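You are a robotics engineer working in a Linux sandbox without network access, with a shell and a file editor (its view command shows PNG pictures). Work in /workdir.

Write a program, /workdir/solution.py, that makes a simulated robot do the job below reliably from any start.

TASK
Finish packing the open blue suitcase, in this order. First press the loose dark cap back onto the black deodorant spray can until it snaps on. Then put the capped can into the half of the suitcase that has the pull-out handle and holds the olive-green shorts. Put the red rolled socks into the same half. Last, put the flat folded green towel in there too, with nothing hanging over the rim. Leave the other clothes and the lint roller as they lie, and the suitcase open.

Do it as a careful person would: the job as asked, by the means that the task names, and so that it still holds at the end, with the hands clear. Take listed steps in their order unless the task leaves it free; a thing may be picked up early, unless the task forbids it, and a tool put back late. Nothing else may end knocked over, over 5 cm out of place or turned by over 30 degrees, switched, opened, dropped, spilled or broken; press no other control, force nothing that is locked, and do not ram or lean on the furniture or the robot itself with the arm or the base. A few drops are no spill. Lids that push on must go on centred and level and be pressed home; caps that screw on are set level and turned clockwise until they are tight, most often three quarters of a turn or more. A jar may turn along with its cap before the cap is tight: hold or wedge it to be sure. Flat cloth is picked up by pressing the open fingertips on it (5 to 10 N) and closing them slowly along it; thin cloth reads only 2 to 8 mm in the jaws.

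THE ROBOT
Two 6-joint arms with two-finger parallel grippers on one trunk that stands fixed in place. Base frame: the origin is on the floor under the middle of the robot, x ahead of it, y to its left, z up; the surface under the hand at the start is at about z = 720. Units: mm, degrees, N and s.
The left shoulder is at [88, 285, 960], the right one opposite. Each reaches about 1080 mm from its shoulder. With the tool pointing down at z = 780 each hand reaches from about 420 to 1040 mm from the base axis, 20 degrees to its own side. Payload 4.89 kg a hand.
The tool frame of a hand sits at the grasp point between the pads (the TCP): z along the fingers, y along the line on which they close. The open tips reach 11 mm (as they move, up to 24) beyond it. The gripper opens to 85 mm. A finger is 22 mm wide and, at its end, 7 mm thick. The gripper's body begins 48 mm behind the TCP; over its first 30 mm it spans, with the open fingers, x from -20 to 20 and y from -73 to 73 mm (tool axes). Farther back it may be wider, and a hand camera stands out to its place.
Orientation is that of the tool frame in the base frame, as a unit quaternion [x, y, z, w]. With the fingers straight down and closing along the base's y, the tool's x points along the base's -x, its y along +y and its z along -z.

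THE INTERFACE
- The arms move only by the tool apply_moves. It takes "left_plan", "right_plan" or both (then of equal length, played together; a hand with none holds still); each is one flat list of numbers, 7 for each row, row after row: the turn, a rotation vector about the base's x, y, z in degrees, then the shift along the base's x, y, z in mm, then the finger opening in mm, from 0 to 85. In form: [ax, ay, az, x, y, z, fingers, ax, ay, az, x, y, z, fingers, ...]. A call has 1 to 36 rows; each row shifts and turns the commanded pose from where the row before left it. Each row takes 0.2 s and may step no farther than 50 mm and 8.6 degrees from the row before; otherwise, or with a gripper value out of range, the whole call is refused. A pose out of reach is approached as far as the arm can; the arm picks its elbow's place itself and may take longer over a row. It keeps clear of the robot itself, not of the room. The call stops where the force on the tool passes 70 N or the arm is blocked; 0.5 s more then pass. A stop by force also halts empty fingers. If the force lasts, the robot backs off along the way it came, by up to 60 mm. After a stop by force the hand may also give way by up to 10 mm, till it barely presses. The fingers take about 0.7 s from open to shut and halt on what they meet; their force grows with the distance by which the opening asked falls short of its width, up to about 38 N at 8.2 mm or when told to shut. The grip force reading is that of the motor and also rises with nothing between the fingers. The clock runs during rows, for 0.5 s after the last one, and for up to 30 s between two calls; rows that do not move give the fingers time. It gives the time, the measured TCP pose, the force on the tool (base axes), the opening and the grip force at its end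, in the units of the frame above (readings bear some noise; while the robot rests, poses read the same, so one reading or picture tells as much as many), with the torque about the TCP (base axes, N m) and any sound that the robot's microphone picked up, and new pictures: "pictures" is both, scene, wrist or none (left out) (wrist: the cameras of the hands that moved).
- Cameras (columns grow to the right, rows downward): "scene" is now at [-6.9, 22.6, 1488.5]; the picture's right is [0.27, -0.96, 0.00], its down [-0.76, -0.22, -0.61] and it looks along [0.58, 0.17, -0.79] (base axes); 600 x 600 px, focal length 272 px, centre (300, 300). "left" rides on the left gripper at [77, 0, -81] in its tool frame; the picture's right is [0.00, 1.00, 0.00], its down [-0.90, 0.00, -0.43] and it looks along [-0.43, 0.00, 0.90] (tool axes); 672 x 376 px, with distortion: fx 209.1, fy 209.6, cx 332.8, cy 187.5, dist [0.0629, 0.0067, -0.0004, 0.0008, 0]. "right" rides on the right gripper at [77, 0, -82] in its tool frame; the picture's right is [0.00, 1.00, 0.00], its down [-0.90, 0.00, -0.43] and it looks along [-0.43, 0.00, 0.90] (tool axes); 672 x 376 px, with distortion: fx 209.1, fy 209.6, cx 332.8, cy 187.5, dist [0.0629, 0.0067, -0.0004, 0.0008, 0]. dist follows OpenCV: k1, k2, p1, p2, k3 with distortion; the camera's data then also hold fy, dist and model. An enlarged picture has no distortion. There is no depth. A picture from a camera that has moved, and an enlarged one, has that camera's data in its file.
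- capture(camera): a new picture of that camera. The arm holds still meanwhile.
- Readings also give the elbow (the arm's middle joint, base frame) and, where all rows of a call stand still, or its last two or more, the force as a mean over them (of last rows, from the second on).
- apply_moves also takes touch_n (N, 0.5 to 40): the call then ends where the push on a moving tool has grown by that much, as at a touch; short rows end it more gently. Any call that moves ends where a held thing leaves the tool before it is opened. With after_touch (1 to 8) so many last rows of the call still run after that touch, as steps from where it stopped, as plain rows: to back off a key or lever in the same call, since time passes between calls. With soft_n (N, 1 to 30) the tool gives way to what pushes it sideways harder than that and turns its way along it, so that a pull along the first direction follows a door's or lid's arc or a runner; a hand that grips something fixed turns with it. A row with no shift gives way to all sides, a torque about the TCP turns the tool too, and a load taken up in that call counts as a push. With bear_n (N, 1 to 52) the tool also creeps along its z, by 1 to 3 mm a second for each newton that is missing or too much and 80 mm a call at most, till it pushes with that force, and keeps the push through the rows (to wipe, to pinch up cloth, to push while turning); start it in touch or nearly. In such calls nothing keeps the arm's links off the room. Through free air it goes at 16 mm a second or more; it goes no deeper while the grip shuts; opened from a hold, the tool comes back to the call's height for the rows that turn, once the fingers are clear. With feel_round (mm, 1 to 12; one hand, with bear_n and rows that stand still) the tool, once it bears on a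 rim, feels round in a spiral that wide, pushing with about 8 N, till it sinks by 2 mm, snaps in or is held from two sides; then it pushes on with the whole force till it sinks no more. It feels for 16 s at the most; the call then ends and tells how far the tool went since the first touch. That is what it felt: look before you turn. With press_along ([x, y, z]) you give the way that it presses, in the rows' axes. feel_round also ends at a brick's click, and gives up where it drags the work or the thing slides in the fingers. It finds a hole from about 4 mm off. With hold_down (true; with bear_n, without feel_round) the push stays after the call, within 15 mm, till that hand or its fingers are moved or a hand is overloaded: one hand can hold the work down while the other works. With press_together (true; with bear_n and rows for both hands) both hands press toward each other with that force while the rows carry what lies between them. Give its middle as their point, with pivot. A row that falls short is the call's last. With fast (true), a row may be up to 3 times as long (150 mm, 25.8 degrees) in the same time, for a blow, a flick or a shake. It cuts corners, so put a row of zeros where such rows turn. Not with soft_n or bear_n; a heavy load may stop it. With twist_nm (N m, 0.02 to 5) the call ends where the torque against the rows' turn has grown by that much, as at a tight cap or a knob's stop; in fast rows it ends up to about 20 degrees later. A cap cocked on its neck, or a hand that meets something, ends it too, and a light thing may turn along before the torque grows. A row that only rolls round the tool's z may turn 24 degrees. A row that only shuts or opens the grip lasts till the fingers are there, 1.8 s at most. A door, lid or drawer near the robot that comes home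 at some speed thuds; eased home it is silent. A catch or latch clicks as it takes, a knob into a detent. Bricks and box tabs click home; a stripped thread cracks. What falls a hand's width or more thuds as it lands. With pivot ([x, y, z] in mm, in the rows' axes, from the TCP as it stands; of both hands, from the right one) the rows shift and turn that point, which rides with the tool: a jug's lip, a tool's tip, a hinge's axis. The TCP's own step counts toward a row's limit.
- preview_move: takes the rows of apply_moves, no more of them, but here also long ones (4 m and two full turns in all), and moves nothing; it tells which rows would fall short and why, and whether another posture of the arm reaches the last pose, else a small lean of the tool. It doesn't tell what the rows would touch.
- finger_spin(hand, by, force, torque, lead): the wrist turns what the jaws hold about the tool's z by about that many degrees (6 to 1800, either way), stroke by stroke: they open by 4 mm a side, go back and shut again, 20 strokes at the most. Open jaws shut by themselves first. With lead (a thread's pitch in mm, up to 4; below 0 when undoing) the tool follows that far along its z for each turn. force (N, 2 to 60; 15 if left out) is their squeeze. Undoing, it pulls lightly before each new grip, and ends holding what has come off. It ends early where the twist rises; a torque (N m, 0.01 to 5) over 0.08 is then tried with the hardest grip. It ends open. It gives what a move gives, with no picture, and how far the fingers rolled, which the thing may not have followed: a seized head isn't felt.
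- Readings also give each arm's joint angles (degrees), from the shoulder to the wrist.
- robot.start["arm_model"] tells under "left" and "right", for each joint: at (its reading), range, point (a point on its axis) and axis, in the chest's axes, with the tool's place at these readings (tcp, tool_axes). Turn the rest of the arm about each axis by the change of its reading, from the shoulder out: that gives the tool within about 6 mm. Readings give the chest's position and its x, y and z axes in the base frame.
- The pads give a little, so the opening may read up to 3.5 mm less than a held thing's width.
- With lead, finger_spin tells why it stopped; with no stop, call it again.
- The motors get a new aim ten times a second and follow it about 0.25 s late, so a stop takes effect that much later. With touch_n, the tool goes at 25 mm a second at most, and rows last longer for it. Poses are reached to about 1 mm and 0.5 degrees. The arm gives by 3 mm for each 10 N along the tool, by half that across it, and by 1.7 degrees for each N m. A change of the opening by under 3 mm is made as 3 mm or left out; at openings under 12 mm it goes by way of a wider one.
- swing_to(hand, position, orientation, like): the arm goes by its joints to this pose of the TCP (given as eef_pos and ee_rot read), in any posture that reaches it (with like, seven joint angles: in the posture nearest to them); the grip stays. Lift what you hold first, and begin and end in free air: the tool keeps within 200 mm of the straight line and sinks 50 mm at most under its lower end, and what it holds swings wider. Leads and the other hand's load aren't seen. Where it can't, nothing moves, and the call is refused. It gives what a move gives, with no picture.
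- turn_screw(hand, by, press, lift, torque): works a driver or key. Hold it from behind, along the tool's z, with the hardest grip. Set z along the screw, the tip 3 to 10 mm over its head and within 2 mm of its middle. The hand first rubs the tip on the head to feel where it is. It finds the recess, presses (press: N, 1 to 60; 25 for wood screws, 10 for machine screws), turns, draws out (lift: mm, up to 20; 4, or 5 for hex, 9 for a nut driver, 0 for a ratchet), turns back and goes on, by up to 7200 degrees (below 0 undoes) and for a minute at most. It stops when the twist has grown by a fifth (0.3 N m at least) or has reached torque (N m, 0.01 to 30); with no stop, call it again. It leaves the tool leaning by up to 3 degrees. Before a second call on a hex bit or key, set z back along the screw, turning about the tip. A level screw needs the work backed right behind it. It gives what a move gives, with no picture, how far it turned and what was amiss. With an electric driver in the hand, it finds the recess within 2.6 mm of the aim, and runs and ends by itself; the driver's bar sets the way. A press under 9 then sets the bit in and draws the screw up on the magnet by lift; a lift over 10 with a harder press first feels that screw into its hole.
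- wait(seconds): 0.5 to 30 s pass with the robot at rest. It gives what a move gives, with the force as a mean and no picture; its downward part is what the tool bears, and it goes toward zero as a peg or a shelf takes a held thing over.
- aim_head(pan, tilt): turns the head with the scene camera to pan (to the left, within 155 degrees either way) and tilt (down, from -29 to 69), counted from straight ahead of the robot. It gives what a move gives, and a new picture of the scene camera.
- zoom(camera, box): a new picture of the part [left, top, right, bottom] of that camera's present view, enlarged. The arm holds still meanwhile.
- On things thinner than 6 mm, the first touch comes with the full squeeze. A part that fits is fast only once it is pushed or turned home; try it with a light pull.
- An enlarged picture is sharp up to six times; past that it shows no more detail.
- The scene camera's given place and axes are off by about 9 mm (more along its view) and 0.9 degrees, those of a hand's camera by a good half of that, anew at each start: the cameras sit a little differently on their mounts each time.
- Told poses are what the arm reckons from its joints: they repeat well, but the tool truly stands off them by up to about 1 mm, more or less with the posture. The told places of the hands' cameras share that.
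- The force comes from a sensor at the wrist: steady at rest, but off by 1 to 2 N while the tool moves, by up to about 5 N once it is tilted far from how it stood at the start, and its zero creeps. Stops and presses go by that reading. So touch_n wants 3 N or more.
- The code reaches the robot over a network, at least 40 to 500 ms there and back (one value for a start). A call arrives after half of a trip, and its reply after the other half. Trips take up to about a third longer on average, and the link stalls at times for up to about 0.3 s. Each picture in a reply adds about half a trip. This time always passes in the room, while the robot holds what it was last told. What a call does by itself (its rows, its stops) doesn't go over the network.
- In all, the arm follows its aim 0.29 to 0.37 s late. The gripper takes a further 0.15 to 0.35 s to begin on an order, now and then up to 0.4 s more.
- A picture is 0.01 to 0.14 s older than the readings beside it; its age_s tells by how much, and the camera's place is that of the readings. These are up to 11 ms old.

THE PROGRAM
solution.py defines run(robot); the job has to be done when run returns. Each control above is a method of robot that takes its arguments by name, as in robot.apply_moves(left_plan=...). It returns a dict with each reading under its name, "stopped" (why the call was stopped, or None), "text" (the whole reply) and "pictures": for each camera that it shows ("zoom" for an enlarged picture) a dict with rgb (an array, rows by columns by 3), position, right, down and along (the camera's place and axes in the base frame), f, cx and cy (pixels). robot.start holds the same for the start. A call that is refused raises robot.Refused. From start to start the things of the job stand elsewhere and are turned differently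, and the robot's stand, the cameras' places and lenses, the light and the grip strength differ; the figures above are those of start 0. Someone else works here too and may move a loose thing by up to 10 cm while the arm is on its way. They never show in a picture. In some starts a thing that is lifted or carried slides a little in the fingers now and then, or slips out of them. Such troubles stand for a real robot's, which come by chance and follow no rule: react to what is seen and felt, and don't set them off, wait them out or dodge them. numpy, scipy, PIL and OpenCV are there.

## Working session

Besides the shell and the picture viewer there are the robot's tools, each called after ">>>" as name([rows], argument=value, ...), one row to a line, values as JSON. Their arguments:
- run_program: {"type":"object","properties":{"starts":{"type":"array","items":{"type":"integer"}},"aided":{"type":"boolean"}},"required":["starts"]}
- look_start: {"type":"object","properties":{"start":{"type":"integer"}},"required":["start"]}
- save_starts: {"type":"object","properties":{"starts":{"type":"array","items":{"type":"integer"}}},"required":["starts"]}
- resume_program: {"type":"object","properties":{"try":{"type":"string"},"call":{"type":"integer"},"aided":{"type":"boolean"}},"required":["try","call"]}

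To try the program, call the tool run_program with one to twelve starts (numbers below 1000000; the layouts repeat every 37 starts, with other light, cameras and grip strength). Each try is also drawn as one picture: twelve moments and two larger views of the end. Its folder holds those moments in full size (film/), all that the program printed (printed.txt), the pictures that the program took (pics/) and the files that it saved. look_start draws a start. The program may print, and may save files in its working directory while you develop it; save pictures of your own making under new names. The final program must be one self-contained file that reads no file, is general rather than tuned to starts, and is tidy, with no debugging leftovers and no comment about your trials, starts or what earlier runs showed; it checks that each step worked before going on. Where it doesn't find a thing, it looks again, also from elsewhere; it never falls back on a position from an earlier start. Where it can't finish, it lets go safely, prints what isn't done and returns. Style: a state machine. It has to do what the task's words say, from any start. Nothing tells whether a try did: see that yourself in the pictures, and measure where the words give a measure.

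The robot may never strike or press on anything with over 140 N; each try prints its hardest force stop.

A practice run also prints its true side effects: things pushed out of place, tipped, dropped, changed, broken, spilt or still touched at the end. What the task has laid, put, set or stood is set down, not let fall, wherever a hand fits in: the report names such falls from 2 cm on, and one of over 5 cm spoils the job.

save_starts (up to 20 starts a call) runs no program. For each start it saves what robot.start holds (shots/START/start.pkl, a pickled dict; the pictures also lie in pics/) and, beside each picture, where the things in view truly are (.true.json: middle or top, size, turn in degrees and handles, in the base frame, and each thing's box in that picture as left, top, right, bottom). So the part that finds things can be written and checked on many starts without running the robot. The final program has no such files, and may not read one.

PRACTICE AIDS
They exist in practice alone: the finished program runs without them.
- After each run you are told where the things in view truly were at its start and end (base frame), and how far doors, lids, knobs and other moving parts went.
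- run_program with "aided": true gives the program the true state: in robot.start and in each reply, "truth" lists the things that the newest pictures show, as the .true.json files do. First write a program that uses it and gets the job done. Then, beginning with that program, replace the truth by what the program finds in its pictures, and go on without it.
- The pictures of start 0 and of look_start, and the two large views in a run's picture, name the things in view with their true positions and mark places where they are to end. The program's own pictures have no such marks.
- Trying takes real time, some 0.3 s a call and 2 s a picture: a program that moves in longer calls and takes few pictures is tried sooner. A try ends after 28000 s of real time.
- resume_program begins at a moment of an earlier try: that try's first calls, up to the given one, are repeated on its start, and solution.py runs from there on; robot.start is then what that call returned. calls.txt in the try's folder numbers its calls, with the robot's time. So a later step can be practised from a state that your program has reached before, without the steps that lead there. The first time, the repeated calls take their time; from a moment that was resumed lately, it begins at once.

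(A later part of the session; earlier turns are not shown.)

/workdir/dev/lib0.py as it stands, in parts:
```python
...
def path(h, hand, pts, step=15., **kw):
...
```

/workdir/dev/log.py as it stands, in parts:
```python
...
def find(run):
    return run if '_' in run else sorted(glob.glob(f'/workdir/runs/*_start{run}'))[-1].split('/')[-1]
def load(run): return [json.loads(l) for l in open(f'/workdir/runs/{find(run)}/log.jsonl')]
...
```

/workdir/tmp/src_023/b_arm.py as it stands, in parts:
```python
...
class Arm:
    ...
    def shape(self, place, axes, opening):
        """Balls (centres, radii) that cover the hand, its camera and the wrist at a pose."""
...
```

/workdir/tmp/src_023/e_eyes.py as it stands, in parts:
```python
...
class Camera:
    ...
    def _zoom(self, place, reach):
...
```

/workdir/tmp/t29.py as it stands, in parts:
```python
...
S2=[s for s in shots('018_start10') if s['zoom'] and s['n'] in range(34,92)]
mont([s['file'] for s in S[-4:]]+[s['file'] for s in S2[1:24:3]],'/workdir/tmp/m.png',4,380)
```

>>> run_program(starts=[310,311,312,313,314,315,316,317,318,319], aided=true)

```text
start 310: the program ran to its end; ended at 248 s after 104 calls; force stops 0; side effects: none; picture: runs/024_start310/film.png
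truly, at the start (base frame, mm): deodorant can middle [324.0, 77.0, 797.0], turned -4.0 degrees; suitcase middle [561.0, -184.0, 780.0], turned -90.0 degrees; clean rolled socks middle [750.0, 70.0, 748.0]; folded towel middle [402.0, 600.0, 725.0], its own corners [[507.0, 751.0, 723.0], [499.0, 749.0, 729.0], [500.0, 451.0, 728.0], [503.0, 453.0, 723.0]], 53% lying open; olive shorts middle [381.0, -156.0, 770.0], its own corners (two of the hem, then the upper outer ends) [[308.0, -39.0, 792.0], [308.0, -257.0, 756.0], [466.0, -234.0, 747.0], [423.0, -24.0, 747.0]], the middle of its top edge [424.0, -155.0, 747.0], 27% lying open; suitcase pull handle middle [457.0, -198.0, 734.0], slid to 0.0 (shut 0.0, open 400.0); baggage label middle [578.0, 17.0, 816.0], its own corners [[547.0, 16.0, 794.0], [618.0, 19.0, 798.0], [587.0, 17.0, 829.0], [564.0, 17.0, 835.0]], 24% lying open; lint roller middle [505.0, 158.0, 745.0], turned -86.0 degrees; grey lint roller roll middle [582.0, 163.0, 748.0], turned to -0.7 degrees (shut 0.0, open 360.0); dirt-bike t-shirt middle [589.0, 277.0, 726.0], its own corners (two of the hem, then the upper outer ends) [[279.0, 222.0, 731.0], [278.0, 219.0, 727.0], [778.0, 245.0, 725.0], [758.0, 372.0, 732.0]], the middle of its top edge [858.0, 323.0, 722.0], 51% lying open; second lock dial middle [392.0, 2.0, 782.0], turned to 72.0 degrees (shut 0.0, open 324.0); first lock dial middle [378.0, 2.0, 782.0], turned to 144.0 degrees (shut 0.0, open 324.0)
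truly, at the end (base frame, mm): deodorant can middle [713.0, -213.0, 770.0], turned 180.0 degrees; suitcase middle [561.0, -184.0, 780.0], turned -90.0 degrees; clean rolled socks middle [742.0, -70.0, 774.0]; folded towel middle [578.0, -176.0, 758.0], its own corners [[685.0, -89.0, 749.0], [680.0, -34.0, 749.0], [693.0, -253.0, 749.0], [563.0, -250.0, 749.0]], 45% lying open; lock-side suitcase hook middle [405.0, -810.0, 815.0], turned to 90.0 degrees (shut 0.0, open 90.0); suitcase lid middle [562.0, -603.0, 750.0], turned to 180.0 degrees (shut 0.0, open 180.0)
truly, parts that move: suitcase pull handle slides from 0 (shut) to 400 (open) mm: 0 at the start, 0 to 0 on the way, 0 at the end; grey lint roller roll turns from 0 (shut) to 360 (open) degrees: -0.7 at the start, -0.7 to -0.7 on the way, -0.7 at the end; second lock dial turns from 0 (shut) to 324 (open) degrees: 72 at the start, 72 to 72 on the way, 72 at the end; first lock dial turns from 0 (shut) to 324 (open) degrees: 144 at the start, 144 to 144 on the way, 144 at the end; suitcase lid turns from 0 (shut) to 180 (open) degrees: 180 at the start, 180 to 180 on the way, 180 at the end; pull handle release button slides from 0 (shut) to 4 (open) mm: -0 at the start, -0 to -0 on the way, -0 at the end; third lock dial turns from 0 (shut) to 324 (open) degrees: 252 at the start, 252 to 252 on the way, 252 at the end; lid inner wheel turns from 0 (shut) to 360 (open) degrees: 0 at the start, 0 to 0 on the way, 0 at the end
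end inspect t 248.2 calls 105 cpu 12

start 311: the program ran to its end; ended at 279 s after 105 calls; force stops 0; side effects: none; picture: runs/024_start311/film.png
truly, at the start (base frame, mm): deodorant can middle [324.0, 185.0, 797.0], turned 180.0 degrees; suitcase middle [562.0, -84.0, 780.0], turned -90.0 degrees; clean rolled socks middle [750.0, 170.0, 748.0]; folded towel middle [402.0, 700.0, 725.0], its own corners [[507.0, 852.0, 723.0], [499.0, 849.0, 729.0], [500.0, 551.0, 728.0], [503.0, 553.0, 723.0]], 53% lying open; olive shorts middle [381.0, -56.0, 770.0], its own corners (two of the hem, then the upper outer ends) [[308.0, 61.0, 792.0], [308.0, -157.0, 756.0], [466.0, -134.0, 747.0], [423.0, 76.0, 747.0]], the middle of its top edge [424.0, -55.0, 747.0], 27% lying open; lint roller middle [505.0, 258.0, 745.0], turned -86.0 degrees; dirt-bike t-shirt middle [589.0, 377.0, 726.0], its own corners (two of the hem, then the upper outer ends) [[279.0, 322.0, 731.0], [278.0, 319.0, 727.0], [778.0, 345.0, 725.0], [758.0, 472.0, 732.0]], the middle of its top edge [858.0, 424.0, 722.0], 51% lying open; baggage label middle [578.0, 118.0, 816.0], its own corners [[547.0, 117.0, 794.0], [618.0, 119.0, 798.0], [587.0, 118.0, 829.0], [564.0, 117.0, 835.0]], 24% lying open; grey lint roller roll middle [582.0, 263.0, 748.0], turned to -0.7 degrees (shut 0.0, open 360.0); third lock dial middle [407.0, 102.0, 782.0], turned to 252.0 degrees (shut 0.0, open 324.0); suitcase pull handle middle [457.0, -98.0, 734.0], slid to 0.0 (shut 0.0, open 400.0); second lock dial middle [392.0, 102.0, 782.0], turned to 72.0 degrees (shut 0.0, open 324.0); first lock dial middle [378.0, 102.0, 782.0], turned to 144.0 degrees (shut 0.0, open 324.0); lid middle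 [400.0, 160.0, 741.0], turned -90.0 degrees
truly, at the end (base frame, mm): deodorant can middle [738.0, -112.0, 770.0], turned 0.0 degrees; suitcase middle [562.0, -84.0, 780.0], turned -90.0 degrees; clean rolled socks middle [742.0, 30.0, 774.0]; folded towel middle [582.0, -82.0, 759.0], its own corners [[665.0, -36.0, 749.0], [679.0, 77.0, 749.0], [717.0, -194.0, 749.0], [619.0, -119.0, 749.0]], 46% lying open; lock-side suitcase hook middle [405.0, -710.0, 815.0], turned to 90.0 degrees (shut 0.0, open 90.0); suitcase lid middle [562.0, -503.0, 750.0], turned to 180.0 degrees (shut 0.0, open 180.0); wheel-side suitcase hook middle [760.0, -710.0, 815.0], turned to 90.0 degrees (shut 0.0, open 90.0)
truly, parts that move: grey lint roller roll turns from 0 (shut) to 360 (open) degrees: -0.7 at the start, -0.7 to -0.7 on the way, -0.7 at the end; third lock dial turns from 0 (shut) to 324 (open) degrees: 252 at the start, 252 to 252 on the way, 252 at the end; suitcase pull handle slides from 0 (shut) to 400 (open) mm: 0 at the start, 0 to 0 on the way, 0 at the end; second lock dial turns from 0 (shut) to 324 (open) degrees: 72 at the start, 72 to 72 on the way, 72 at the end; first lock dial turns from 0 (shut) to 324 (open) degrees: 144 at the start, 144 to 144 on the way, 144 at the end; suitcase lid turns from 0 (shut) to 180 (open) degrees: 180 at the start, 180 to 180 on the way, 180 at the end; pull handle release button slides from 0 (shut) to 4 (open) mm: -0 at the start, -0 to -0 on the way, -0 at the end; back right wheel turns from 0 (shut) to 360 (open) degrees: 0 at the start, 0 to 0 on the way, 0 at the end
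end inspect t 278.4 calls 106 cpu 12

start 312: the program ran to its end; ended at 262 s after 119 calls; force stops 0; side effects: none; picture: runs/024_start312/film.png
truly, at the start (base frame, mm): deodorant can middle [327.0, 141.0, 797.0], turned 82.0 degrees; suitcase middle [561.0, -134.0, 780.0], turned -90.0 degrees; clean rolled socks middle [750.0, 120.0, 748.0]; folded towel middle [402.0, 650.0, 725.0], its own corners [[507.0, 801.0, 723.0], [499.0, 799.0, 729.0], [500.0, 501.0, 728.0], [503.0, 503.0, 723.0]], 53% lying open; baggage label middle [578.0, 67.0, 816.0], its own corners [[547.0, 66.0, 794.0], [618.0, 69.0, 798.0], [587.0, 67.0, 829.0], [564.0, 67.0, 835.0]], 24% lying open; suitcase pull handle middle [457.0, -148.0, 734.0], slid to 0.0 (shut 0.0, open 400.0); olive shorts middle [381.0, -106.0, 770.0], its own corners (two of the hem, then the upper outer ends) [[308.0, 11.0, 792.0], [308.0, -207.0, 756.0], [466.0, -184.0, 747.0], [423.0, 26.0, 747.0]], the middle of its top edge [424.0, -105.0, 747.0], 27% lying open; lint roller middle [505.0, 208.0, 745.0], turned -86.0 degrees; grey lint roller roll middle [582.0, 213.0, 748.0], turned to -0.7 degrees (shut 0.0, open 360.0); dirt-bike t-shirt middle [589.0, 327.0, 726.0], its own corners (two of the hem, then the upper outer ends) [[279.0, 272.0, 731.0], [278.0, 269.0, 727.0], [778.0, 295.0, 725.0], [758.0, 422.0, 732.0]], the middle of its top edge [858.0, 373.0, 722.0], 51% lying open; lid middle [400.0, 110.0, 741.0], turned -90.0 degrees
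truly, at the end (base frame, mm): deodorant can middle [714.0, -147.0, 770.0], turned 0.0 degrees; suitcase middle [561.0, -134.0, 780.0], turned -90.0 degrees; clean rolled socks middle [763.0, -17.0, 774.0]; folded towel middle [599.0, -136.0, 758.0], its own corners [[678.0, 8.0, 749.0], [677.0, 20.0, 753.0], [697.0, -230.0, 753.0], [688.0, -224.0, 749.0]], 41% lying open; lock-side suitcase hook middle [405.0, -760.0, 815.0], turned to 90.0 degrees (shut 0.0, open 90.0); suitcase lid middle [562.0, -553.0, 750.0], turned to 180.0 degrees (shut 0.0, open 180.0)
truly, parts that move: suitcase pull handle slides from 0 (shut) to 400 (open) mm: 0 at the start, 0 to 0 on the way, 0 at the end; grey lint roller roll turns from 0 (shut) to 360 (open) degrees: -0.7 at the start, -0.7 to -0.7 on the way, -0.7 at the end; suitcase lid turns from 0 (shut) to 180 (open) degrees: 180 at the start, 180 to 180 on the way, 180 at the end; pull handle release button slides from 0 (shut) to 4 (open) mm: -0 at the start, -0 to -0 on the way, -0 at the end; first lock dial turns from 0 (shut) to 324 (open) degrees: 144 at the start, 144 to 144 on the way, 144 at the end; second lock dial turns from 0 (shut) to 324 (open) degrees: 72 at the start, 72 to 72 on the way, 72 at the end; third lock dial turns from 0 (shut) to 324 (open) degrees: 252 at the start, 252 to 252 on the way, 252 at the end; lid inner wheel turns from 0 (shut) to 360 (open) degrees: 0 at the start, 0 to 0 on the way, 0 at the end
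call 58 t 115.2 PACK_CAN: the can slipped out of the fingers
end inspect t 261.8 calls 120 cpu 15

start 313: the program ran to its end; ended at 287 s after 105 calls; force stops 0; side effects: none; picture: runs/024_start313/film.png
truly, at the start (base frame, mm): deodorant can middle [336.0, 170.0, 797.0], turned -168.0 degrees; suitcase middle [611.0, -84.0, 780.0], turned -90.0 degrees; clean rolled socks middle [800.0, 170.0, 748.0]; folded towel middle [452.0, 700.0, 725.0], its own corners [[557.0, 851.0, 723.0], [549.0, 849.0, 729.0], [550.0, 551.0, 728.0], [553.0, 553.0, 723.0]], 53% lying open; baggage label middle [628.0, 117.0, 816.0], its own corners [[597.0, 116.0, 794.0], [668.0, 119.0, 798.0], [637.0, 117.0, 829.0], [614.0, 117.0, 835.0]], 24% lying open; olive shorts middle [431.0, -56.0, 770.0], its own corners (two of the hem, then the upper outer ends) [[358.0, 61.0, 792.0], [358.0, -157.0, 756.0], [516.0, -134.0, 747.0], [473.0, 76.0, 747.0]], the middle of its top edge [474.0, -55.0, 747.0], 27% lying open; suitcase pull handle middle [507.0, -98.0, 734.0], slid to 0.0 (shut 0.0, open 400.0); third lock dial middle [457.0, 102.0, 782.0], turned to 252.0 degrees (shut 0.0, open 324.0); second lock dial middle [443.0, 102.0, 782.0], turned to 72.0 degrees (shut 0.0, open 324.0); first lock dial middle [428.0, 102.0, 782.0], turned to 144.0 degrees (shut 0.0, open 324.0); dirt-bike t-shirt middle [639.0, 377.0, 726.0], its own corners (two of the hem, then the upper outer ends) [[329.0, 322.0, 731.0], [328.0, 319.0, 727.0], [828.0, 345.0, 725.0], [808.0, 471.0, 732.0]], the middle of its top edge [908.0, 423.0, 722.0], 51% lying open; lint roller middle [556.0, 258.0, 745.0], turned -86.0 degrees; grey lint roller roll middle [632.0, 263.0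, 748.0], turned to -0.7 degrees (shut 0.0, open 360.0); lid middle [450.0, 160.0, 741.0], turned -90.0 degrees; pull handle release button middle [325.0, -98.0, 734.0], slid to -0.0 (shut 0.0, open 4.0)
truly, at the end (base frame, mm): deodorant can middle [790.0, -115.0, 770.0], turned 0.0 degrees; suitcase middle [611.0, -84.0, 780.0], turned -90.0 degrees; clean rolled socks middle [788.0, 29.0, 774.0]; folded towel middle [625.0, -82.0, 755.0], its own corners [[734.0, 16.0, 752.0], [722.0, 78.0, 749.0], [744.0, -217.0, 749.0], [669.0, -162.0, 749.0]], 51% lying open; lock-side suitcase hook middle [455.0, -710.0, 815.0], turned to 90.0 degrees (shut 0.0, open 90.0); suitcase lid middle [612.0, -503.0, 750.0], turned to 180.0 degrees (shut 0.0, open 180.0)
truly, parts that move: suitcase pull handle slides from 0 (shut) to 400 (open) mm: 0 at the start, 0 to 0 on the way, 0 at the end; third lock dial turns from 0 (shut) to 324 (open) degrees: 252 at the start, 252 to 252 on the way, 252 at the end; second lock dial turns from 0 (shut) to 324 (open) degrees: 72 at the start, 72 to 72 on the way, 72 at the end; first lock dial turns from 0 (shut) to 324 (open) degrees: 144 at the start, 144 to 144 on the way, 144 at the end; grey lint roller roll turns from 0 (shut) to 360 (open) degrees: -0.7 at the start, -0.7 to -0.7 on the way, -0.7 at the end; pull handle release button slides from 0 (shut) to 4 (open) mm: -0 at the start, -0 to -0 on the way, -0 at the end; suitcase lid turns from 0 (shut) to 180 (open) degrees: 180 at the start, 180 to 180 on the way, 180 at the end; back left wheel turns from 0 (shut) to 360 (open) degrees: -0 at the start, -0 to -0 on the way, -0 at the end
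end inspect t 286.6 calls 106 cpu 13

start 314: the program ran to its end; ended at 223 s after 104 calls; force stops 0; side effects: none; picture: runs/024_start314/film.png
truly, at the start (base frame, mm): deodorant can middle [240.0, 181.0, 797.0], turned 174.0 degrees; suitcase middle [511.0, -84.0, 780.0], turned -90.0 degrees; clean rolled socks middle [700.0, 170.0, 748.0]; folded towel middle [352.0, 700.0, 725.0], its own corners [[457.0, 851.0, 723.0], [449.0, 849.0, 729.0], [450.0, 551.0, 728.0], [453.0, 553.0, 723.0]], 53% lying open; baggage label middle [528.0, 117.0, 816.0], its own corners [[497.0, 116.0, 794.0], [568.0, 119.0, 798.0], [537.0, 117.0, 829.0], [514.0, 117.0, 835.0]], 24% lying open; third lock dial middle [357.0, 102.0, 782.0], turned to 252.0 degrees (shut 0.0, open 324.0); second lock dial middle [343.0, 102.0, 782.0], turned to 72.0 degrees (shut 0.0, open 324.0); first lock dial middle [328.0, 102.0, 782.0], turned to 144.0 degrees (shut 0.0, open 324.0); olive shorts middle [331.0, -56.0, 770.0], its own corners (two of the hem, then the upper outer ends) [[258.0, 61.0, 792.0], [258.0, -157.0, 756.0], [416.0, -134.0, 747.0], [373.0, 76.0, 747.0]], the middle of its top edge [374.0, -55.0, 747.0], 27% lying open; lint roller middle [456.0, 258.0, 745.0], turned -86.0 degrees; suitcase pull handle middle [407.0, -98.0, 734.0], slid to 0.0 (shut 0.0, open 400.0); grey lint roller roll middle [532.0, 263.0, 748.0], turned to -0.7 degrees (shut 0.0, open 360.0); dirt-bike t-shirt middle [539.0, 377.0, 726.0], its own corners (two of the hem, then the upper outer ends) [[229.0, 322.0, 731.0], [228.0, 319.0, 727.0], [728.0, 345.0, 725.0], [708.0, 472.0, 732.0]], the middle of its top edge [808.0, 423.0, 722.0], 51% lying open; lid middle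 [350.0, 160.0, 741.0], turned -90.0 degrees
truly, at the end (base frame, mm): deodorant can middle [680.0, -113.0, 770.0], turned 0.0 degrees; suitcase middle [511.0, -84.0, 780.0], turned -90.0 degrees; clean rolled socks middle [693.0, 28.0, 774.0]; folded towel middle [532.0, -83.0, 755.0], its own corners [[632.0, 35.0, 749.0], [642.0, 45.0, 754.0], [642.0, -186.0, 753.0], [627.0, -215.0, 749.0]], 47% lying open; lock-side suitcase hook middle [355.0, -710.0, 815.0], turned to 90.0 degrees (shut 0.0, open 90.0); suitcase lid middle [512.0, -503.0, 750.0], turned to 180.0 degrees (shut 0.0, open 180.0); wheel-side suitcase hook middle [710.0, -710.0, 815.0], turned to 90.0 degrees (shut 0.0, open 90.0)
truly, parts that move: third lock dial turns from 0 (shut) to 324 (open) degrees: 252 at the start, 252 to 252 on the way, 252 at the end; second lock dial turns from 0 (shut) to 324 (open) degrees: 72 at the start, 72 to 72 on the way, 72 at the end; first lock dial turns from 0 (shut) to 324 (open) degrees: 144 at the start, 144 to 144 on the way, 144 at the end; suitcase pull handle slides from 0 (shut) to 400 (open) mm: 0 at the start, 0 to 0 on the way, 0 at the end; grey lint roller roll turns from 0 (shut) to 360 (open) degrees: -0.7 at the start, -0.7 to -0.7 on the way, -0.7 at the end; suitcase lid turns from 0 (shut) to 180 (open) degrees: 180 at the start, 180 to 180 on the way, 180 at the end; pull handle release button slides from 0 (shut) to 4 (open) mm: -0 at the start, -0 to -0 on the way, -0 at the end; lid inner wheel turns from 0 (shut) to 360 (open) degrees: 0 at the start, 0 to 0 on the way, 0 at the end
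end inspect t 222.8 calls 105 cpu 12

start 315: the program ran to its end; ended at 243 s after 108 calls; force stops 0; side effects: none; picture: runs/024_start315/film.png
truly, at the start (base frame, mm): deodorant can middle [286.0, 184.0, 797.0], turned -72.0 degrees; suitcase middle [562.0, -84.0, 780.0], turned -90.0 degrees; clean rolled socks middle [750.0, 170.0, 748.0]; folded towel middle [402.0, 700.0, 725.0], its own corners [[507.0, 852.0, 723.0], [499.0, 849.0, 729.0], [500.0, 551.0, 728.0], [503.0, 553.0, 723.0]], 53% lying open; dirt-bike t-shirt middle [589.0, 377.0, 726.0], its own corners (two of the hem, then the upper outer ends) [[279.0, 322.0, 731.0], [278.0, 319.0, 727.0], [778.0, 345.0, 725.0], [758.0, 472.0, 732.0]], the middle of its top edge [858.0, 424.0, 722.0], 51% lying open; grey lint roller roll middle [582.0, 263.0, 748.0], turned to -0.7 degrees (shut 0.0, open 360.0); lint roller middle [505.0, 258.0, 745.0], turned -86.0 degrees; baggage label middle [578.0, 118.0, 816.0], its own corners [[547.0, 117.0, 794.0], [618.0, 119.0, 798.0], [587.0, 118.0, 829.0], [564.0, 117.0, 835.0]], 24% lying open; olive shorts middle [381.0, -56.0, 770.0], its own corners (two of the hem, then the upper outer ends) [[308.0, 61.0, 792.0], [308.0, -157.0, 756.0], [466.0, -134.0, 747.0], [423.0, 76.0, 747.0]], the middle of its top edge [424.0, -55.0, 747.0], 27% lying open; third lock dial middle [407.0, 102.0, 782.0], turned to 252.0 degrees (shut 0.0, open 324.0); second lock dial middle [392.0, 102.0, 782.0], turned to 72.0 degrees (shut 0.0, open 324.0); first lock dial middle [378.0, 102.0, 782.0], turned to 144.0 degrees (shut 0.0, open 324.0); suitcase pull handle middle [457.0, -98.0, 734.0], slid to 0.0 (shut 0.0, open 400.0); lid middle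 [400.0, 160.0, 741.0], turned -90.0 degrees
truly, at the end (base frame, mm): deodorant can middle [737.0, -115.0, 770.0], turned -180.0 degrees; suitcase middle [562.0, -84.0, 780.0], turned -90.0 degrees; clean rolled socks middle [738.0, 27.0, 774.0]; folded towel middle [572.0, -83.0, 759.0], its own corners [[646.0, -47.0, 749.0], [684.0, 60.0, 749.0], [688.0, -170.0, 749.0], [499.0, -143.0, 749.0]], 43% lying open; lock-side suitcase hook middle [405.0, -710.0, 815.0], turned to 90.0 degrees (shut 0.0, open 90.0); suitcase lid middle [562.0, -503.0, 750.0], turned to 180.0 degrees (shut 0.0, open 180.0); wheel-side suitcase hook middle [760.0, -710.0, 815.0], turned to 90.0 degrees (shut 0.0, open 90.0)
truly, parts that move: grey lint roller roll turns from 0 (shut) to 360 (open) degrees: -0.7 at the start, -0.7 to -0.7 on the way, -0.7 at the end; third lock dial turns from 0 (shut) to 324 (open) degrees: 252 at the start, 252 to 252 on the way, 252 at the end; second lock dial turns from 0 (shut) to 324 (open) degrees: 72 at the start, 72 to 72 on the way, 72 at the end; first lock dial turns from 0 (shut) to 324 (open) degrees: 144 at the start, 144 to 144 on the way, 144 at the end; suitcase pull handle slides from 0 (shut) to 400 (open) mm: 0 at the start, 0 to 0 on the way, 0 at the end; suitcase lid turns from 0 (shut) to 180 (open) degrees: 180 at the start, 180 to 180 on the way, 180 at the end; pull handle release button slides from 0 (shut) to 4 (open) mm: -0 at the start, -0 to -0 on the way, -0 at the end; back right wheel turns from 0 (shut) to 360 (open) degrees: 0 at the start, 0 to 0 on the way, 0 at the end
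end inspect t 243.0 calls 109 cpu 12

start 316: the program ran to its end; ended at 222 s after 102 calls; force stops 0; side effects: none; picture: runs/024_start316/film.png
truly, at the start (base frame, mm): deodorant can middle [321.0, 135.0, 797.0], turned -88.0 degrees; suitcase middle [562.0, -134.0, 780.0], turned -90.0 degrees; clean rolled socks middle [750.0, 120.0, 748.0]; folded towel middle [402.0, 650.0, 725.0], its own corners [[507.0, 802.0, 723.0], [499.0, 799.0, 729.0], [500.0, 501.0, 728.0], [503.0, 503.0, 723.0]], 53% lying open; grey lint roller roll middle [582.0, 213.0, 748.0], turned to -0.7 degrees (shut 0.0, open 360.0); lint roller middle [505.0, 208.0, 745.0], turned -86.0 degrees; baggage label middle [578.0, 68.0, 816.0], its own corners [[547.0, 67.0, 794.0], [618.0, 69.0, 798.0], [587.0, 68.0, 829.0], [564.0, 67.0, 835.0]], 24% lying open; dirt-bike t-shirt middle [589.0, 327.0, 726.0], its own corners (two of the hem, then the upper outer ends) [[279.0, 272.0, 731.0], [278.0, 269.0, 727.0], [778.0, 295.0, 725.0], [758.0, 422.0, 732.0]], the middle of its top edge [858.0, 374.0, 722.0], 51% lying open; lid middle [400.0, 110.0, 741.0], turned -90.0 degrees; third lock dial middle [407.0, 52.0, 782.0], turned to 252.0 degrees (shut 0.0, open 324.0); olive shorts middle [381.0, -106.0, 770.0], its own corners (two of the hem, then the upper outer ends) [[308.0, 11.0, 792.0], [308.0, -207.0, 756.0], [466.0, -184.0, 747.0], [423.0, 26.0, 747.0]], the middle of its top edge [424.0, -105.0, 747.0], 27% lying open; second lock dial middle [392.0, 52.0, 782.0], turned to 72.0 degrees (shut 0.0, open 324.0); suitcase pull handle middle [457.0, -148.0, 734.0], slid to 0.0 (shut 0.0, open 400.0); first lock dial middle [378.0, 52.0, 782.0], turned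 to 144.0 degrees (shut 0.0, open 324.0)
truly, at the end (base frame, mm): deodorant can middle [741.0, -161.0, 770.0], turned -180.0 degrees; suitcase middle [562.0, -134.0, 780.0], turned -90.0 degrees; clean rolled socks middle [744.0, -19.0, 774.0]; folded towel middle [596.0, -128.0, 757.0], its own corners [[685.0, -6.0, 749.0], [677.0, 27.0, 749.0], [701.0, -253.0, 750.0], [676.0, -226.0, 749.0]], 46% lying open; lock-side suitcase hook middle [405.0, -760.0, 815.0], turned to 90.0 degrees (shut 0.0, open 90.0); suitcase lid middle [562.0, -553.0, 750.0], turned to 180.0 degrees (shut 0.0, open 180.0)
truly, parts that move: grey lint roller roll turns from 0 (shut) to 360 (open) degrees: -0.7 at the start, -0.7 to -0.7 on the way, -0.7 at the end; third lock dial turns from 0 (shut) to 324 (open) degrees: 252 at the start, 252 to 252 on the way, 252 at the end; second lock dial turns from 0 (shut) to 324 (open) degrees: 72 at the start, 72 to 72 on the way, 72 at the end; suitcase pull handle slides from 0 (shut) to 400 (open) mm: 0 at the start, 0 to 0 on the way, 0 at the end; first lock dial turns from 0 (shut) to 324 (open) degrees: 144 at the start, 144 to 144 on the way, 144 at the end; suitcase lid turns from 0 (shut) to 180 (open) degrees: 180 at the start, 180 to 180 on the way, 180 at the end; pull handle release button slides from 0 (shut) to 4 (open) mm: -0 at the start, -0 to -0 on the way, -0 at the end; back right wheel turns from 0 (shut) to 360 (open) degrees: 0 at the start, 0 to 0 on the way, 0 at the end
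end inspect t 222.1 calls 103 cpu 12

start 317: the program ran to its end; ended at 238 s after 104 calls; force stops 0; side effects: none; picture: runs/024_start317/film.png
truly, at the start (base frame, mm): deodorant can middle [273.0, 69.0, 797.0], turned 175.0 degrees; suitcase middle [562.0, -184.0, 780.0], turned -90.0 degrees; clean rolled socks middle [750.0, 70.0, 748.0]; folded towel middle [402.0, 600.0, 725.0], its own corners [[507.0, 752.0, 723.0], [499.0, 749.0, 729.0], [500.0, 451.0, 728.0], [503.0, 453.0, 723.0]], 53% lying open; dirt-bike t-shirt middle [589.0, 277.0, 726.0], its own corners (two of the hem, then the upper outer ends) [[279.0, 222.0, 731.0], [278.0, 219.0, 727.0], [778.0, 245.0, 725.0], [758.0, 372.0, 732.0]], the middle of its top edge [858.0, 324.0, 722.0], 51% lying open; olive shorts middle [381.0, -156.0, 770.0], its own corners (two of the hem, then the upper outer ends) [[308.0, -39.0, 792.0], [308.0, -257.0, 756.0], [466.0, -234.0, 747.0], [423.0, -24.0, 747.0]], the middle of its top edge [424.0, -155.0, 747.0], 27% lying open; baggage label middle [578.0, 18.0, 816.0], its own corners [[547.0, 17.0, 794.0], [618.0, 19.0, 798.0], [587.0, 18.0, 829.0], [564.0, 17.0, 835.0]], 24% lying open; grey lint roller roll middle [582.0, 163.0, 748.0], turned to -0.7 degrees (shut 0.0, open 360.0); suitcase pull handle middle [457.0, -198.0, 734.0], slid to 0.0 (shut 0.0, open 400.0); lint roller middle [505.0, 158.0, 745.0], turned -86.0 degrees; pull handle release button middle [275.0, -198.0, 734.0], slid to -0.0 (shut 0.0, open 4.0); flower-print t-shirt middle [766.0, 611.0, 739.0], its own corners (two of the hem, then the upper outer ends) [[791.0, 647.0, 727.0], [638.0, 686.0, 761.0], [675.0, 567.0, 742.0], [923.0, 637.0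, 732.0]], the middle of its top edge [910.0, 547.0, 722.0], 22% lying open; lid middle [400.0, 60.0, 741.0], turned -90.0 degrees
truly, at the end (base frame, mm): deodorant can middle [736.0, -213.0, 770.0], turned 0.0 degrees; suitcase middle [562.0, -184.0, 780.0], turned -90.0 degrees; clean rolled socks middle [741.0, -69.0, 774.0]; folded towel middle [572.0, -179.0, 759.0], its own corners [[679.0, -112.0, 749.0], [667.0, -23.0, 749.0], [691.0, -315.0, 749.0], [573.0, -253.0, 749.0]], 45% lying open; lock-side suitcase hook middle [405.0, -810.0, 815.0], turned to 90.0 degrees (shut 0.0, open 90.0); suitcase lid middle [562.0, -603.0, 750.0], turned to 180.0 degrees (shut 0.0, open 180.0)
truly, parts that move: grey lint roller roll turns from 0 (shut) to 360 (open) degrees: -0.7 at the start, -0.7 to -0.7 on the way, -0.7 at the end; suitcase pull handle slides from 0 (shut) to 400 (open) mm: 0 at the start, 0 to 0 on the way, 0 at the end; pull handle release button slides from 0 (shut) to 4 (open) mm: -0 at the start, -0 to -0 on the way, -0 at the end; suitcase lid turns from 0 (shut) to 180 (open) degrees: 180 at the start, 180 to 180 on the way, 180 at the end; first lock dial turns from 0 (shut) to 324 (open) degrees: 144 at the start, 144 to 144 on the way, 144 at the end; second lock dial turns from 0 (shut) to 324 (open) degrees: 72 at the start, 72 to 72 on the way, 72 at the end; third lock dial turns from 0 (shut) to 324 (open) degrees: 252 at the start, 252 to 252 on the way, 252 at the end; back left castor turns from 0 (shut) to 360 (open) degrees: 2.2 at the start, 2.2 to 2.3 on the way, 2.3 at the end
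end inspect t 238.3 calls 105 cpu 12

start 318: the program ran to its end; ended at 234 s after 102 calls; force stops 0; side effects: none; picture: runs/024_start318/film.png
truly, at the start (base frame, mm): deodorant can middle [327.0, 88.0, 797.0], turned 107.0 degrees; suitcase middle [562.0, -184.0, 780.0], turned -90.0 degrees; clean rolled socks middle [750.0, 70.0, 748.0]; folded towel middle [402.0, 600.0, 725.0], its own corners [[507.0, 752.0, 723.0], [499.0, 749.0, 729.0], [500.0, 451.0, 728.0], [503.0, 453.0, 723.0]], 53% lying open; baggage label middle [578.0, 18.0, 816.0], its own corners [[547.0, 17.0, 794.0], [618.0, 19.0, 798.0], [587.0, 18.0, 829.0], [564.0, 17.0, 835.0]], 24% lying open; grey lint roller roll middle [582.0, 163.0, 748.0], turned to -0.7 degrees (shut 0.0, open 360.0); lint roller middle [505.0, 158.0, 745.0], turned -86.0 degrees; dirt-bike t-shirt middle [589.0, 277.0, 726.0], its own corners (two of the hem, then the upper outer ends) [[279.0, 222.0, 731.0], [278.0, 219.0, 727.0], [778.0, 245.0, 725.0], [758.0, 372.0, 732.0]], the middle of its top edge [858.0, 324.0, 722.0], 51% lying open; olive shorts middle [381.0, -156.0, 770.0], its own corners (two of the hem, then the upper outer ends) [[308.0, -39.0, 792.0], [308.0, -257.0, 756.0], [466.0, -234.0, 747.0], [423.0, -24.0, 747.0]], the middle of its top edge [424.0, -155.0, 747.0], 27% lying open; suitcase pull handle middle [457.0, -198.0, 734.0], slid to 0.0 (shut 0.0, open 400.0); lid middle [400.0, 60.0, 741.0], turned -90.0 degrees
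truly, at the end (base frame, mm): deodorant can middle [732.0, -213.0, 770.0], turned 0.0 degrees; suitcase middle [562.0, -184.0, 780.0], turned -90.0 degrees; clean rolled socks middle [742.0, -71.0, 774.0]; folded towel middle [572.0, -179.0, 759.0], its own corners [[639.0, -109.0, 749.0], [689.0, -41.0, 749.0], [690.0, -243.0, 749.0], [538.0, -242.0, 749.0]], 43% lying open; lock-side suitcase hook middle [405.0, -810.0, 815.0], turned to 90.0 degrees (shut 0.0, open 90.0); suitcase lid middle [562.0, -603.0, 750.0], turned to 180.0 degrees (shut 0.0, open 180.0)
truly, parts that move: grey lint roller roll turns from 0 (shut) to 360 (open) degrees: -0.7 at the start, -0.7 to -0.7 on the way, -0.7 at the end; suitcase pull handle slides from 0 (shut) to 400 (open) mm: 0 at the start, 0 to 0 on the way, 0 at the end; suitcase lid turns from 0 (shut) to 180 (open) degrees: 180 at the start, 180 to 180 on the way, 180 at the end; pull handle release button slides from 0 (shut) to 4 (open) mm: -0 at the start, -0 to -0 on the way, -0 at the end; first lock dial turns from 0 (shut) to 324 (open) degrees: 144 at the start, 144 to 144 on the way, 144 at the end; second lock dial turns from 0 (shut) to 324 (open) degrees: 72 at the start, 72 to 72 on the way, 72 at the end; third lock dial turns from 0 (shut) to 324 (open) degrees: 252 at the start, 252 to 252 on the way, 252 at the end; back left wheel turns from 0 (shut) to 360 (open) degrees: -0 at the start, -0 to -0 on the way, -0 at the end
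end inspect t 234.0 calls 103 cpu 12

start 319: the program ran to its end; ended at 244 s after 106 calls; force stops 0; side effects: none; picture: runs/024_start319/film.png
truly, at the start (base frame, mm): deodorant can middle [331.0, 193.0, 797.0], turned -98.0 degrees; suitcase middle [611.0, -84.0, 780.0], turned -90.0 degrees; clean rolled socks middle [800.0, 170.0, 748.0]; folded towel middle [452.0, 700.0, 725.0], its own corners [[557.0, 851.0, 723.0], [549.0, 849.0, 729.0], [550.0, 551.0, 728.0], [553.0, 553.0, 723.0]], 53% lying open; baggage label middle [628.0, 117.0, 816.0], its own corners [[597.0, 116.0, 794.0], [668.0, 119.0, 798.0], [637.0, 117.0, 829.0], [614.0, 117.0, 835.0]], 24% lying open; olive shorts middle [431.0, -56.0, 770.0], its own corners (two of the hem, then the upper outer ends) [[358.0, 61.0, 792.0], [358.0, -157.0, 756.0], [516.0, -134.0, 747.0], [473.0, 76.0, 747.0]], the middle of its top edge [474.0, -55.0, 747.0], 27% lying open; third lock dial middle [457.0, 102.0, 782.0], turned to 252.0 degrees (shut 0.0, open 324.0); second lock dial middle [443.0, 102.0, 782.0], turned to 72.0 degrees (shut 0.0, open 324.0); first lock dial middle [428.0, 102.0, 782.0], turned to 144.0 degrees (shut 0.0, open 324.0); suitcase pull handle middle [507.0, -98.0, 734.0], slid to 0.0 (shut 0.0, open 400.0); dirt-bike t-shirt middle [639.0, 377.0, 726.0], its own corners (two of the hem, then the upper outer ends) [[329.0, 322.0, 731.0], [328.0, 319.0, 727.0], [828.0, 345.0, 725.0], [808.0, 471.0, 732.0]], the middle of its top edge [908.0, 423.0, 722.0], 51% lying open; lint roller middle [555.0, 258.0, 745.0], turned -86.0 degrees; grey lint roller roll middle [632.0, 263.0, 748.0], turned to -0.7 degrees (shut 0.0, open 360.0); lid middle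 [450.0, 160.0, 741.0], turned -90.0 degrees; pull handle release button middle [325.0, -98.0, 734.0], slid to -0.0 (shut 0.0, open 4.0)
truly, at the end (base frame, mm): deodorant can middle [785.0, -114.0, 770.0], turned 180.0 degrees; suitcase middle [611.0, -84.0, 780.0], turned -90.0 degrees; clean rolled socks middle [790.0, 28.0, 774.0]; folded towel middle [623.0, -75.0, 761.0], its own corners [[716.0, -38.0, 749.0], [683.0, 16.0, 749.0], [725.0, -159.0, 749.0], [673.0, -137.0, 749.0]], 37% lying open; lock-side suitcase hook middle [455.0, -710.0, 815.0], turned to 90.0 degrees (shut 0.0, open 90.0); suitcase lid middle [612.0, -503.0, 750.0], turned to 180.0 degrees (shut 0.0, open 180.0)
truly, parts that move: third lock dial turns from 0 (shut) to 324 (open) degrees: 252 at the start, 252 to 252 on the way, 252 at the end; second lock dial turns from 0 (shut) to 324 (open) degrees: 72 at the start, 72 to 72 on the way, 72 at the end; first lock dial turns from 0 (shut) to 324 (open) degrees: 144 at the start, 144 to 144 on the way, 144 at the end; suitcase pull handle slides from 0 (shut) to 400 (open) mm: 0 at the start, 0 to 0 on the way, 0 at the end; grey lint roller roll turns from 0 (shut) to 360 (open) degrees: -0.7 at the start, -0.7 to -0.7 on the way, -0.7 at the end; pull handle release button slides from 0 (shut) to 4 (open) mm: -0 at the start, -0 to -0 on the way, -0 at the end; suitcase lid turns from 0 (shut) to 180 (open) degrees: 180 at the start, 180 to 180 on the way, 180 at the end; back right wheel turns from 0 (shut) to 360 (open) degrees: 0 at the start, 0 to 0 on the way, 0 at the end
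end inspect t 243.4 calls 107 cpu 12
```

```bash
cd /workdir; cat > dev/ends.py <<'E'
"""python3 dev/ends.py PATTERN... -> tmp/m.png : each run's last overview picture"""
import sys,glob,cv2,numpy as np,os
ims=[]
for p in sys.argv[1:]:
    for r in sorted(glob.glob('/workdir/runs/'+p)):
        f=sorted(glob.glob(r+'/pics/*_zoom.png'),key=lambda f:int(os.path.basename(f).split('_')[0]))[-1]
        im=cv2.imread(f); h,w=im.shape[:2]; im=(255*(im/255.)**0.75).astype(np.uint8)
        im=cv2.resize(im,(400,int(400*h/w)),interpolation=cv2.INTER_AREA); im=np.pad(im,((0,max(0,300-len(im))),(0,0),(0,0)))[:300].copy()
        cv2.putText(im,r.split('/')[-1],(2,14),0,0.5,(0,255,255)); ims.append(im)
ims+=[np.zeros_like(ims[0])]*(-len(ims)%4)
cv2.imwrite('/workdir/tmp/m.png',np.vstack([np.hstack(ims[i:i+4]) for i in range(0,len(ims),4)]))
E
python3 dev/ends.py '024*'
```

```text
(no output)
```

View /workdir/tmp/m.png

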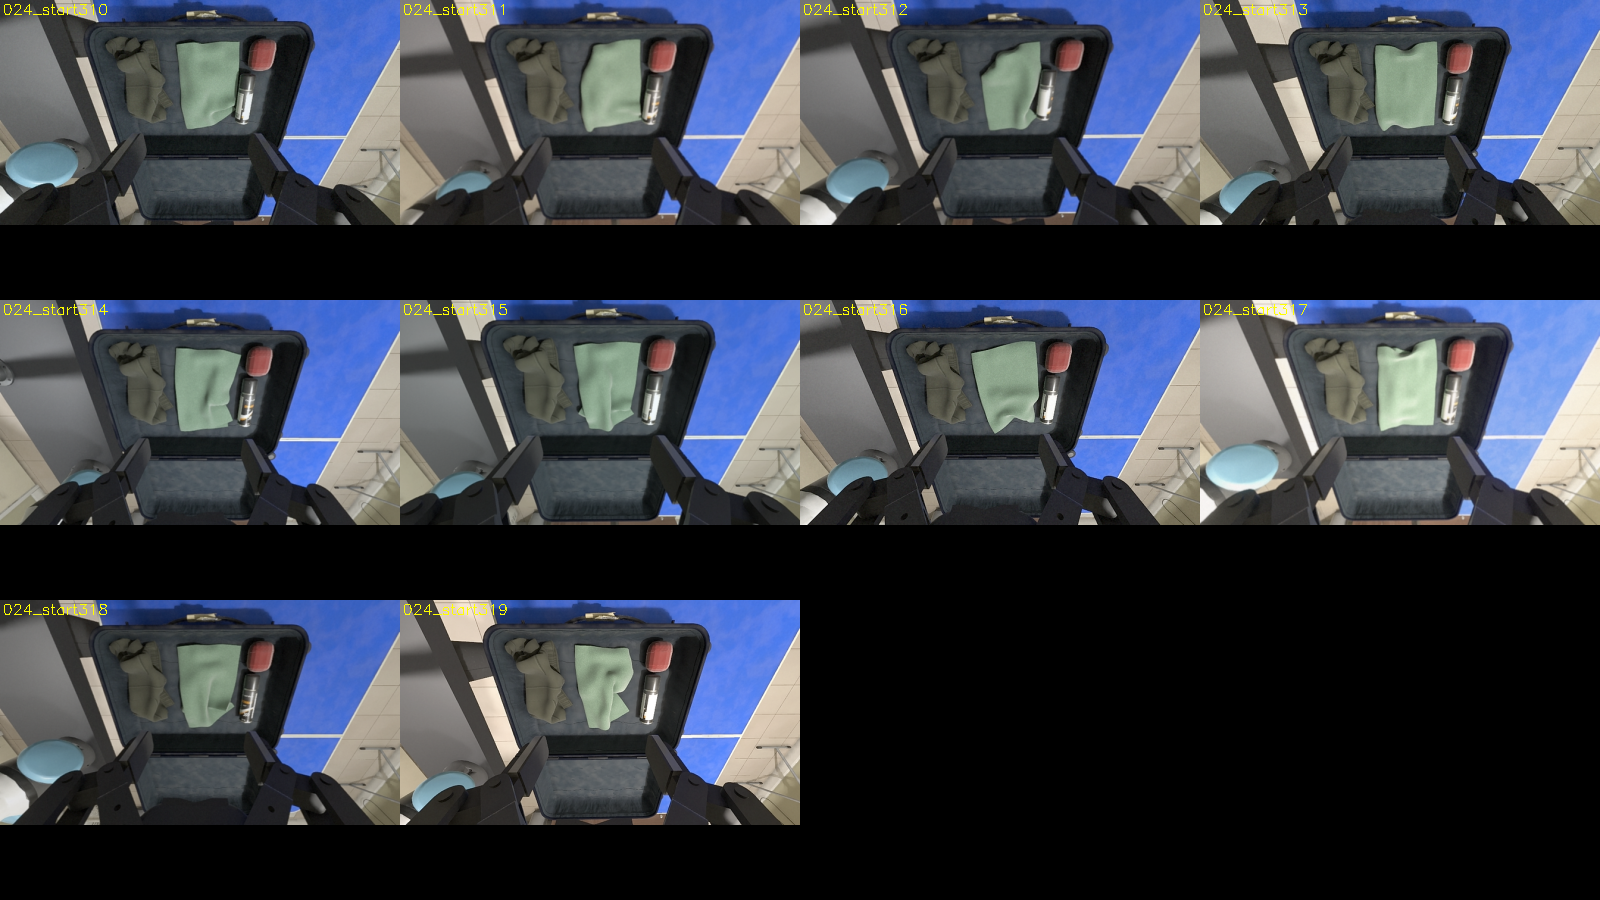

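```bash
cd /workdir; sed -i 's/300-len/225-len/; s/\[:300\]/[:225]/' dev/ends.py; python3 dev/ends.py '019*' '023*'; ls runs/024_start319/film; python3 dev/log.py 024_start319 88 110 towel | cut -c1-200
```

```text
00_0s.png
01_18s.png
02_33s.png
03_52s.png
04_71s.png
05_84s.png
06_108s.png
07_124s.png
08_152s.png
09_183s.png
10_209s.png
11_244s.png
88 zoom scene towel[452,700,725]t
     > spot towel scene None
89 zoom left towel[452,700,725]t
     > spot towel left  [448.0, 697.0, 729.0] 90 flat err [-4.0, -3.0, 4.0]
90 196.0 take_towel  [494.6,699.1,1067.5] Fz 0.0 w 84.7  towel[452,700,725]t
91 zoom left towel[452,700,725]t
     > spot towel left  [449.7, 696.9, 729.0] 89 flat err [-2.3, -3.1, 4.0]
92 198.5 take_towel  [450.9,828.7,839.7] Fz 0.9 w 56.0  towel[452,700,725]t
93 zoom left towel[452,700,725]t
     > spot towel left  [449.7, 696.9, 729.0] 90 flat err [-2.3, -3.1, 4.0] ; check towel 0.0  [449.7, 696.9, 729.0] 90 flat err [-2.3, -3.1, 4.0]
94 200.1 take_towel  [450.7,828.8,773.5] Fz 0.3 w 56.0  towel[452,700,725]t
95 203.2 take_towel touch=4.0 [450.6,829.3,744.7] Fz 0.4 w 56.0 stopped in row 12 (left h towel[452,700,725]t
96 208.8 take_towel bear_=9.0 [451.4,829.2,748.6] Fz 10.3 w 7.7  towel[451,719,727]t
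97 210.3 take_towel wait secon=0.8 [451.4,829.2,748.6] Fz 10.2 w 7.7  towel[451,719,727]t
98 214.9 take_towel  [449.5,696.9,1146.6] Fz -0.6 w 7.3  towel[434,689,1009]t
99 221.7 lay_towel  [638.6,-211.1,1161.0] Fz -0.8 w 6.6  towel[635,-218,1023]t
100 228.3 lay_towel  [639.6,-27.3,837.3] Fz 0.4 w 6.6  towel[627,-114,775]t
101 232.2 lay_towel touch=6.0 [639.9,24.7,785.4] Fz 1.1 w 6.6  towel[624,-74,763]t
102 233.8 lay_towel  [639.0,25.4,784.8] Fz 0.4 w 44.8  towel[623,-76,762]t
103 235.4 lay_towel  [639.6,25.3,955.2] Fz -0.2 w 44.8  towel[623,-75,761]t
104 238.7 inspect  [610.2,-23.9,1117.8] Fz -0.3 w 84.7  towel[623,-75,761]t
105 zoom left towel[623,-75,761]t
106 243.4 inspect  [429.4,640.7,1099.9] Fz 0.5 w 84.7  towel[623,-75,761]t
```

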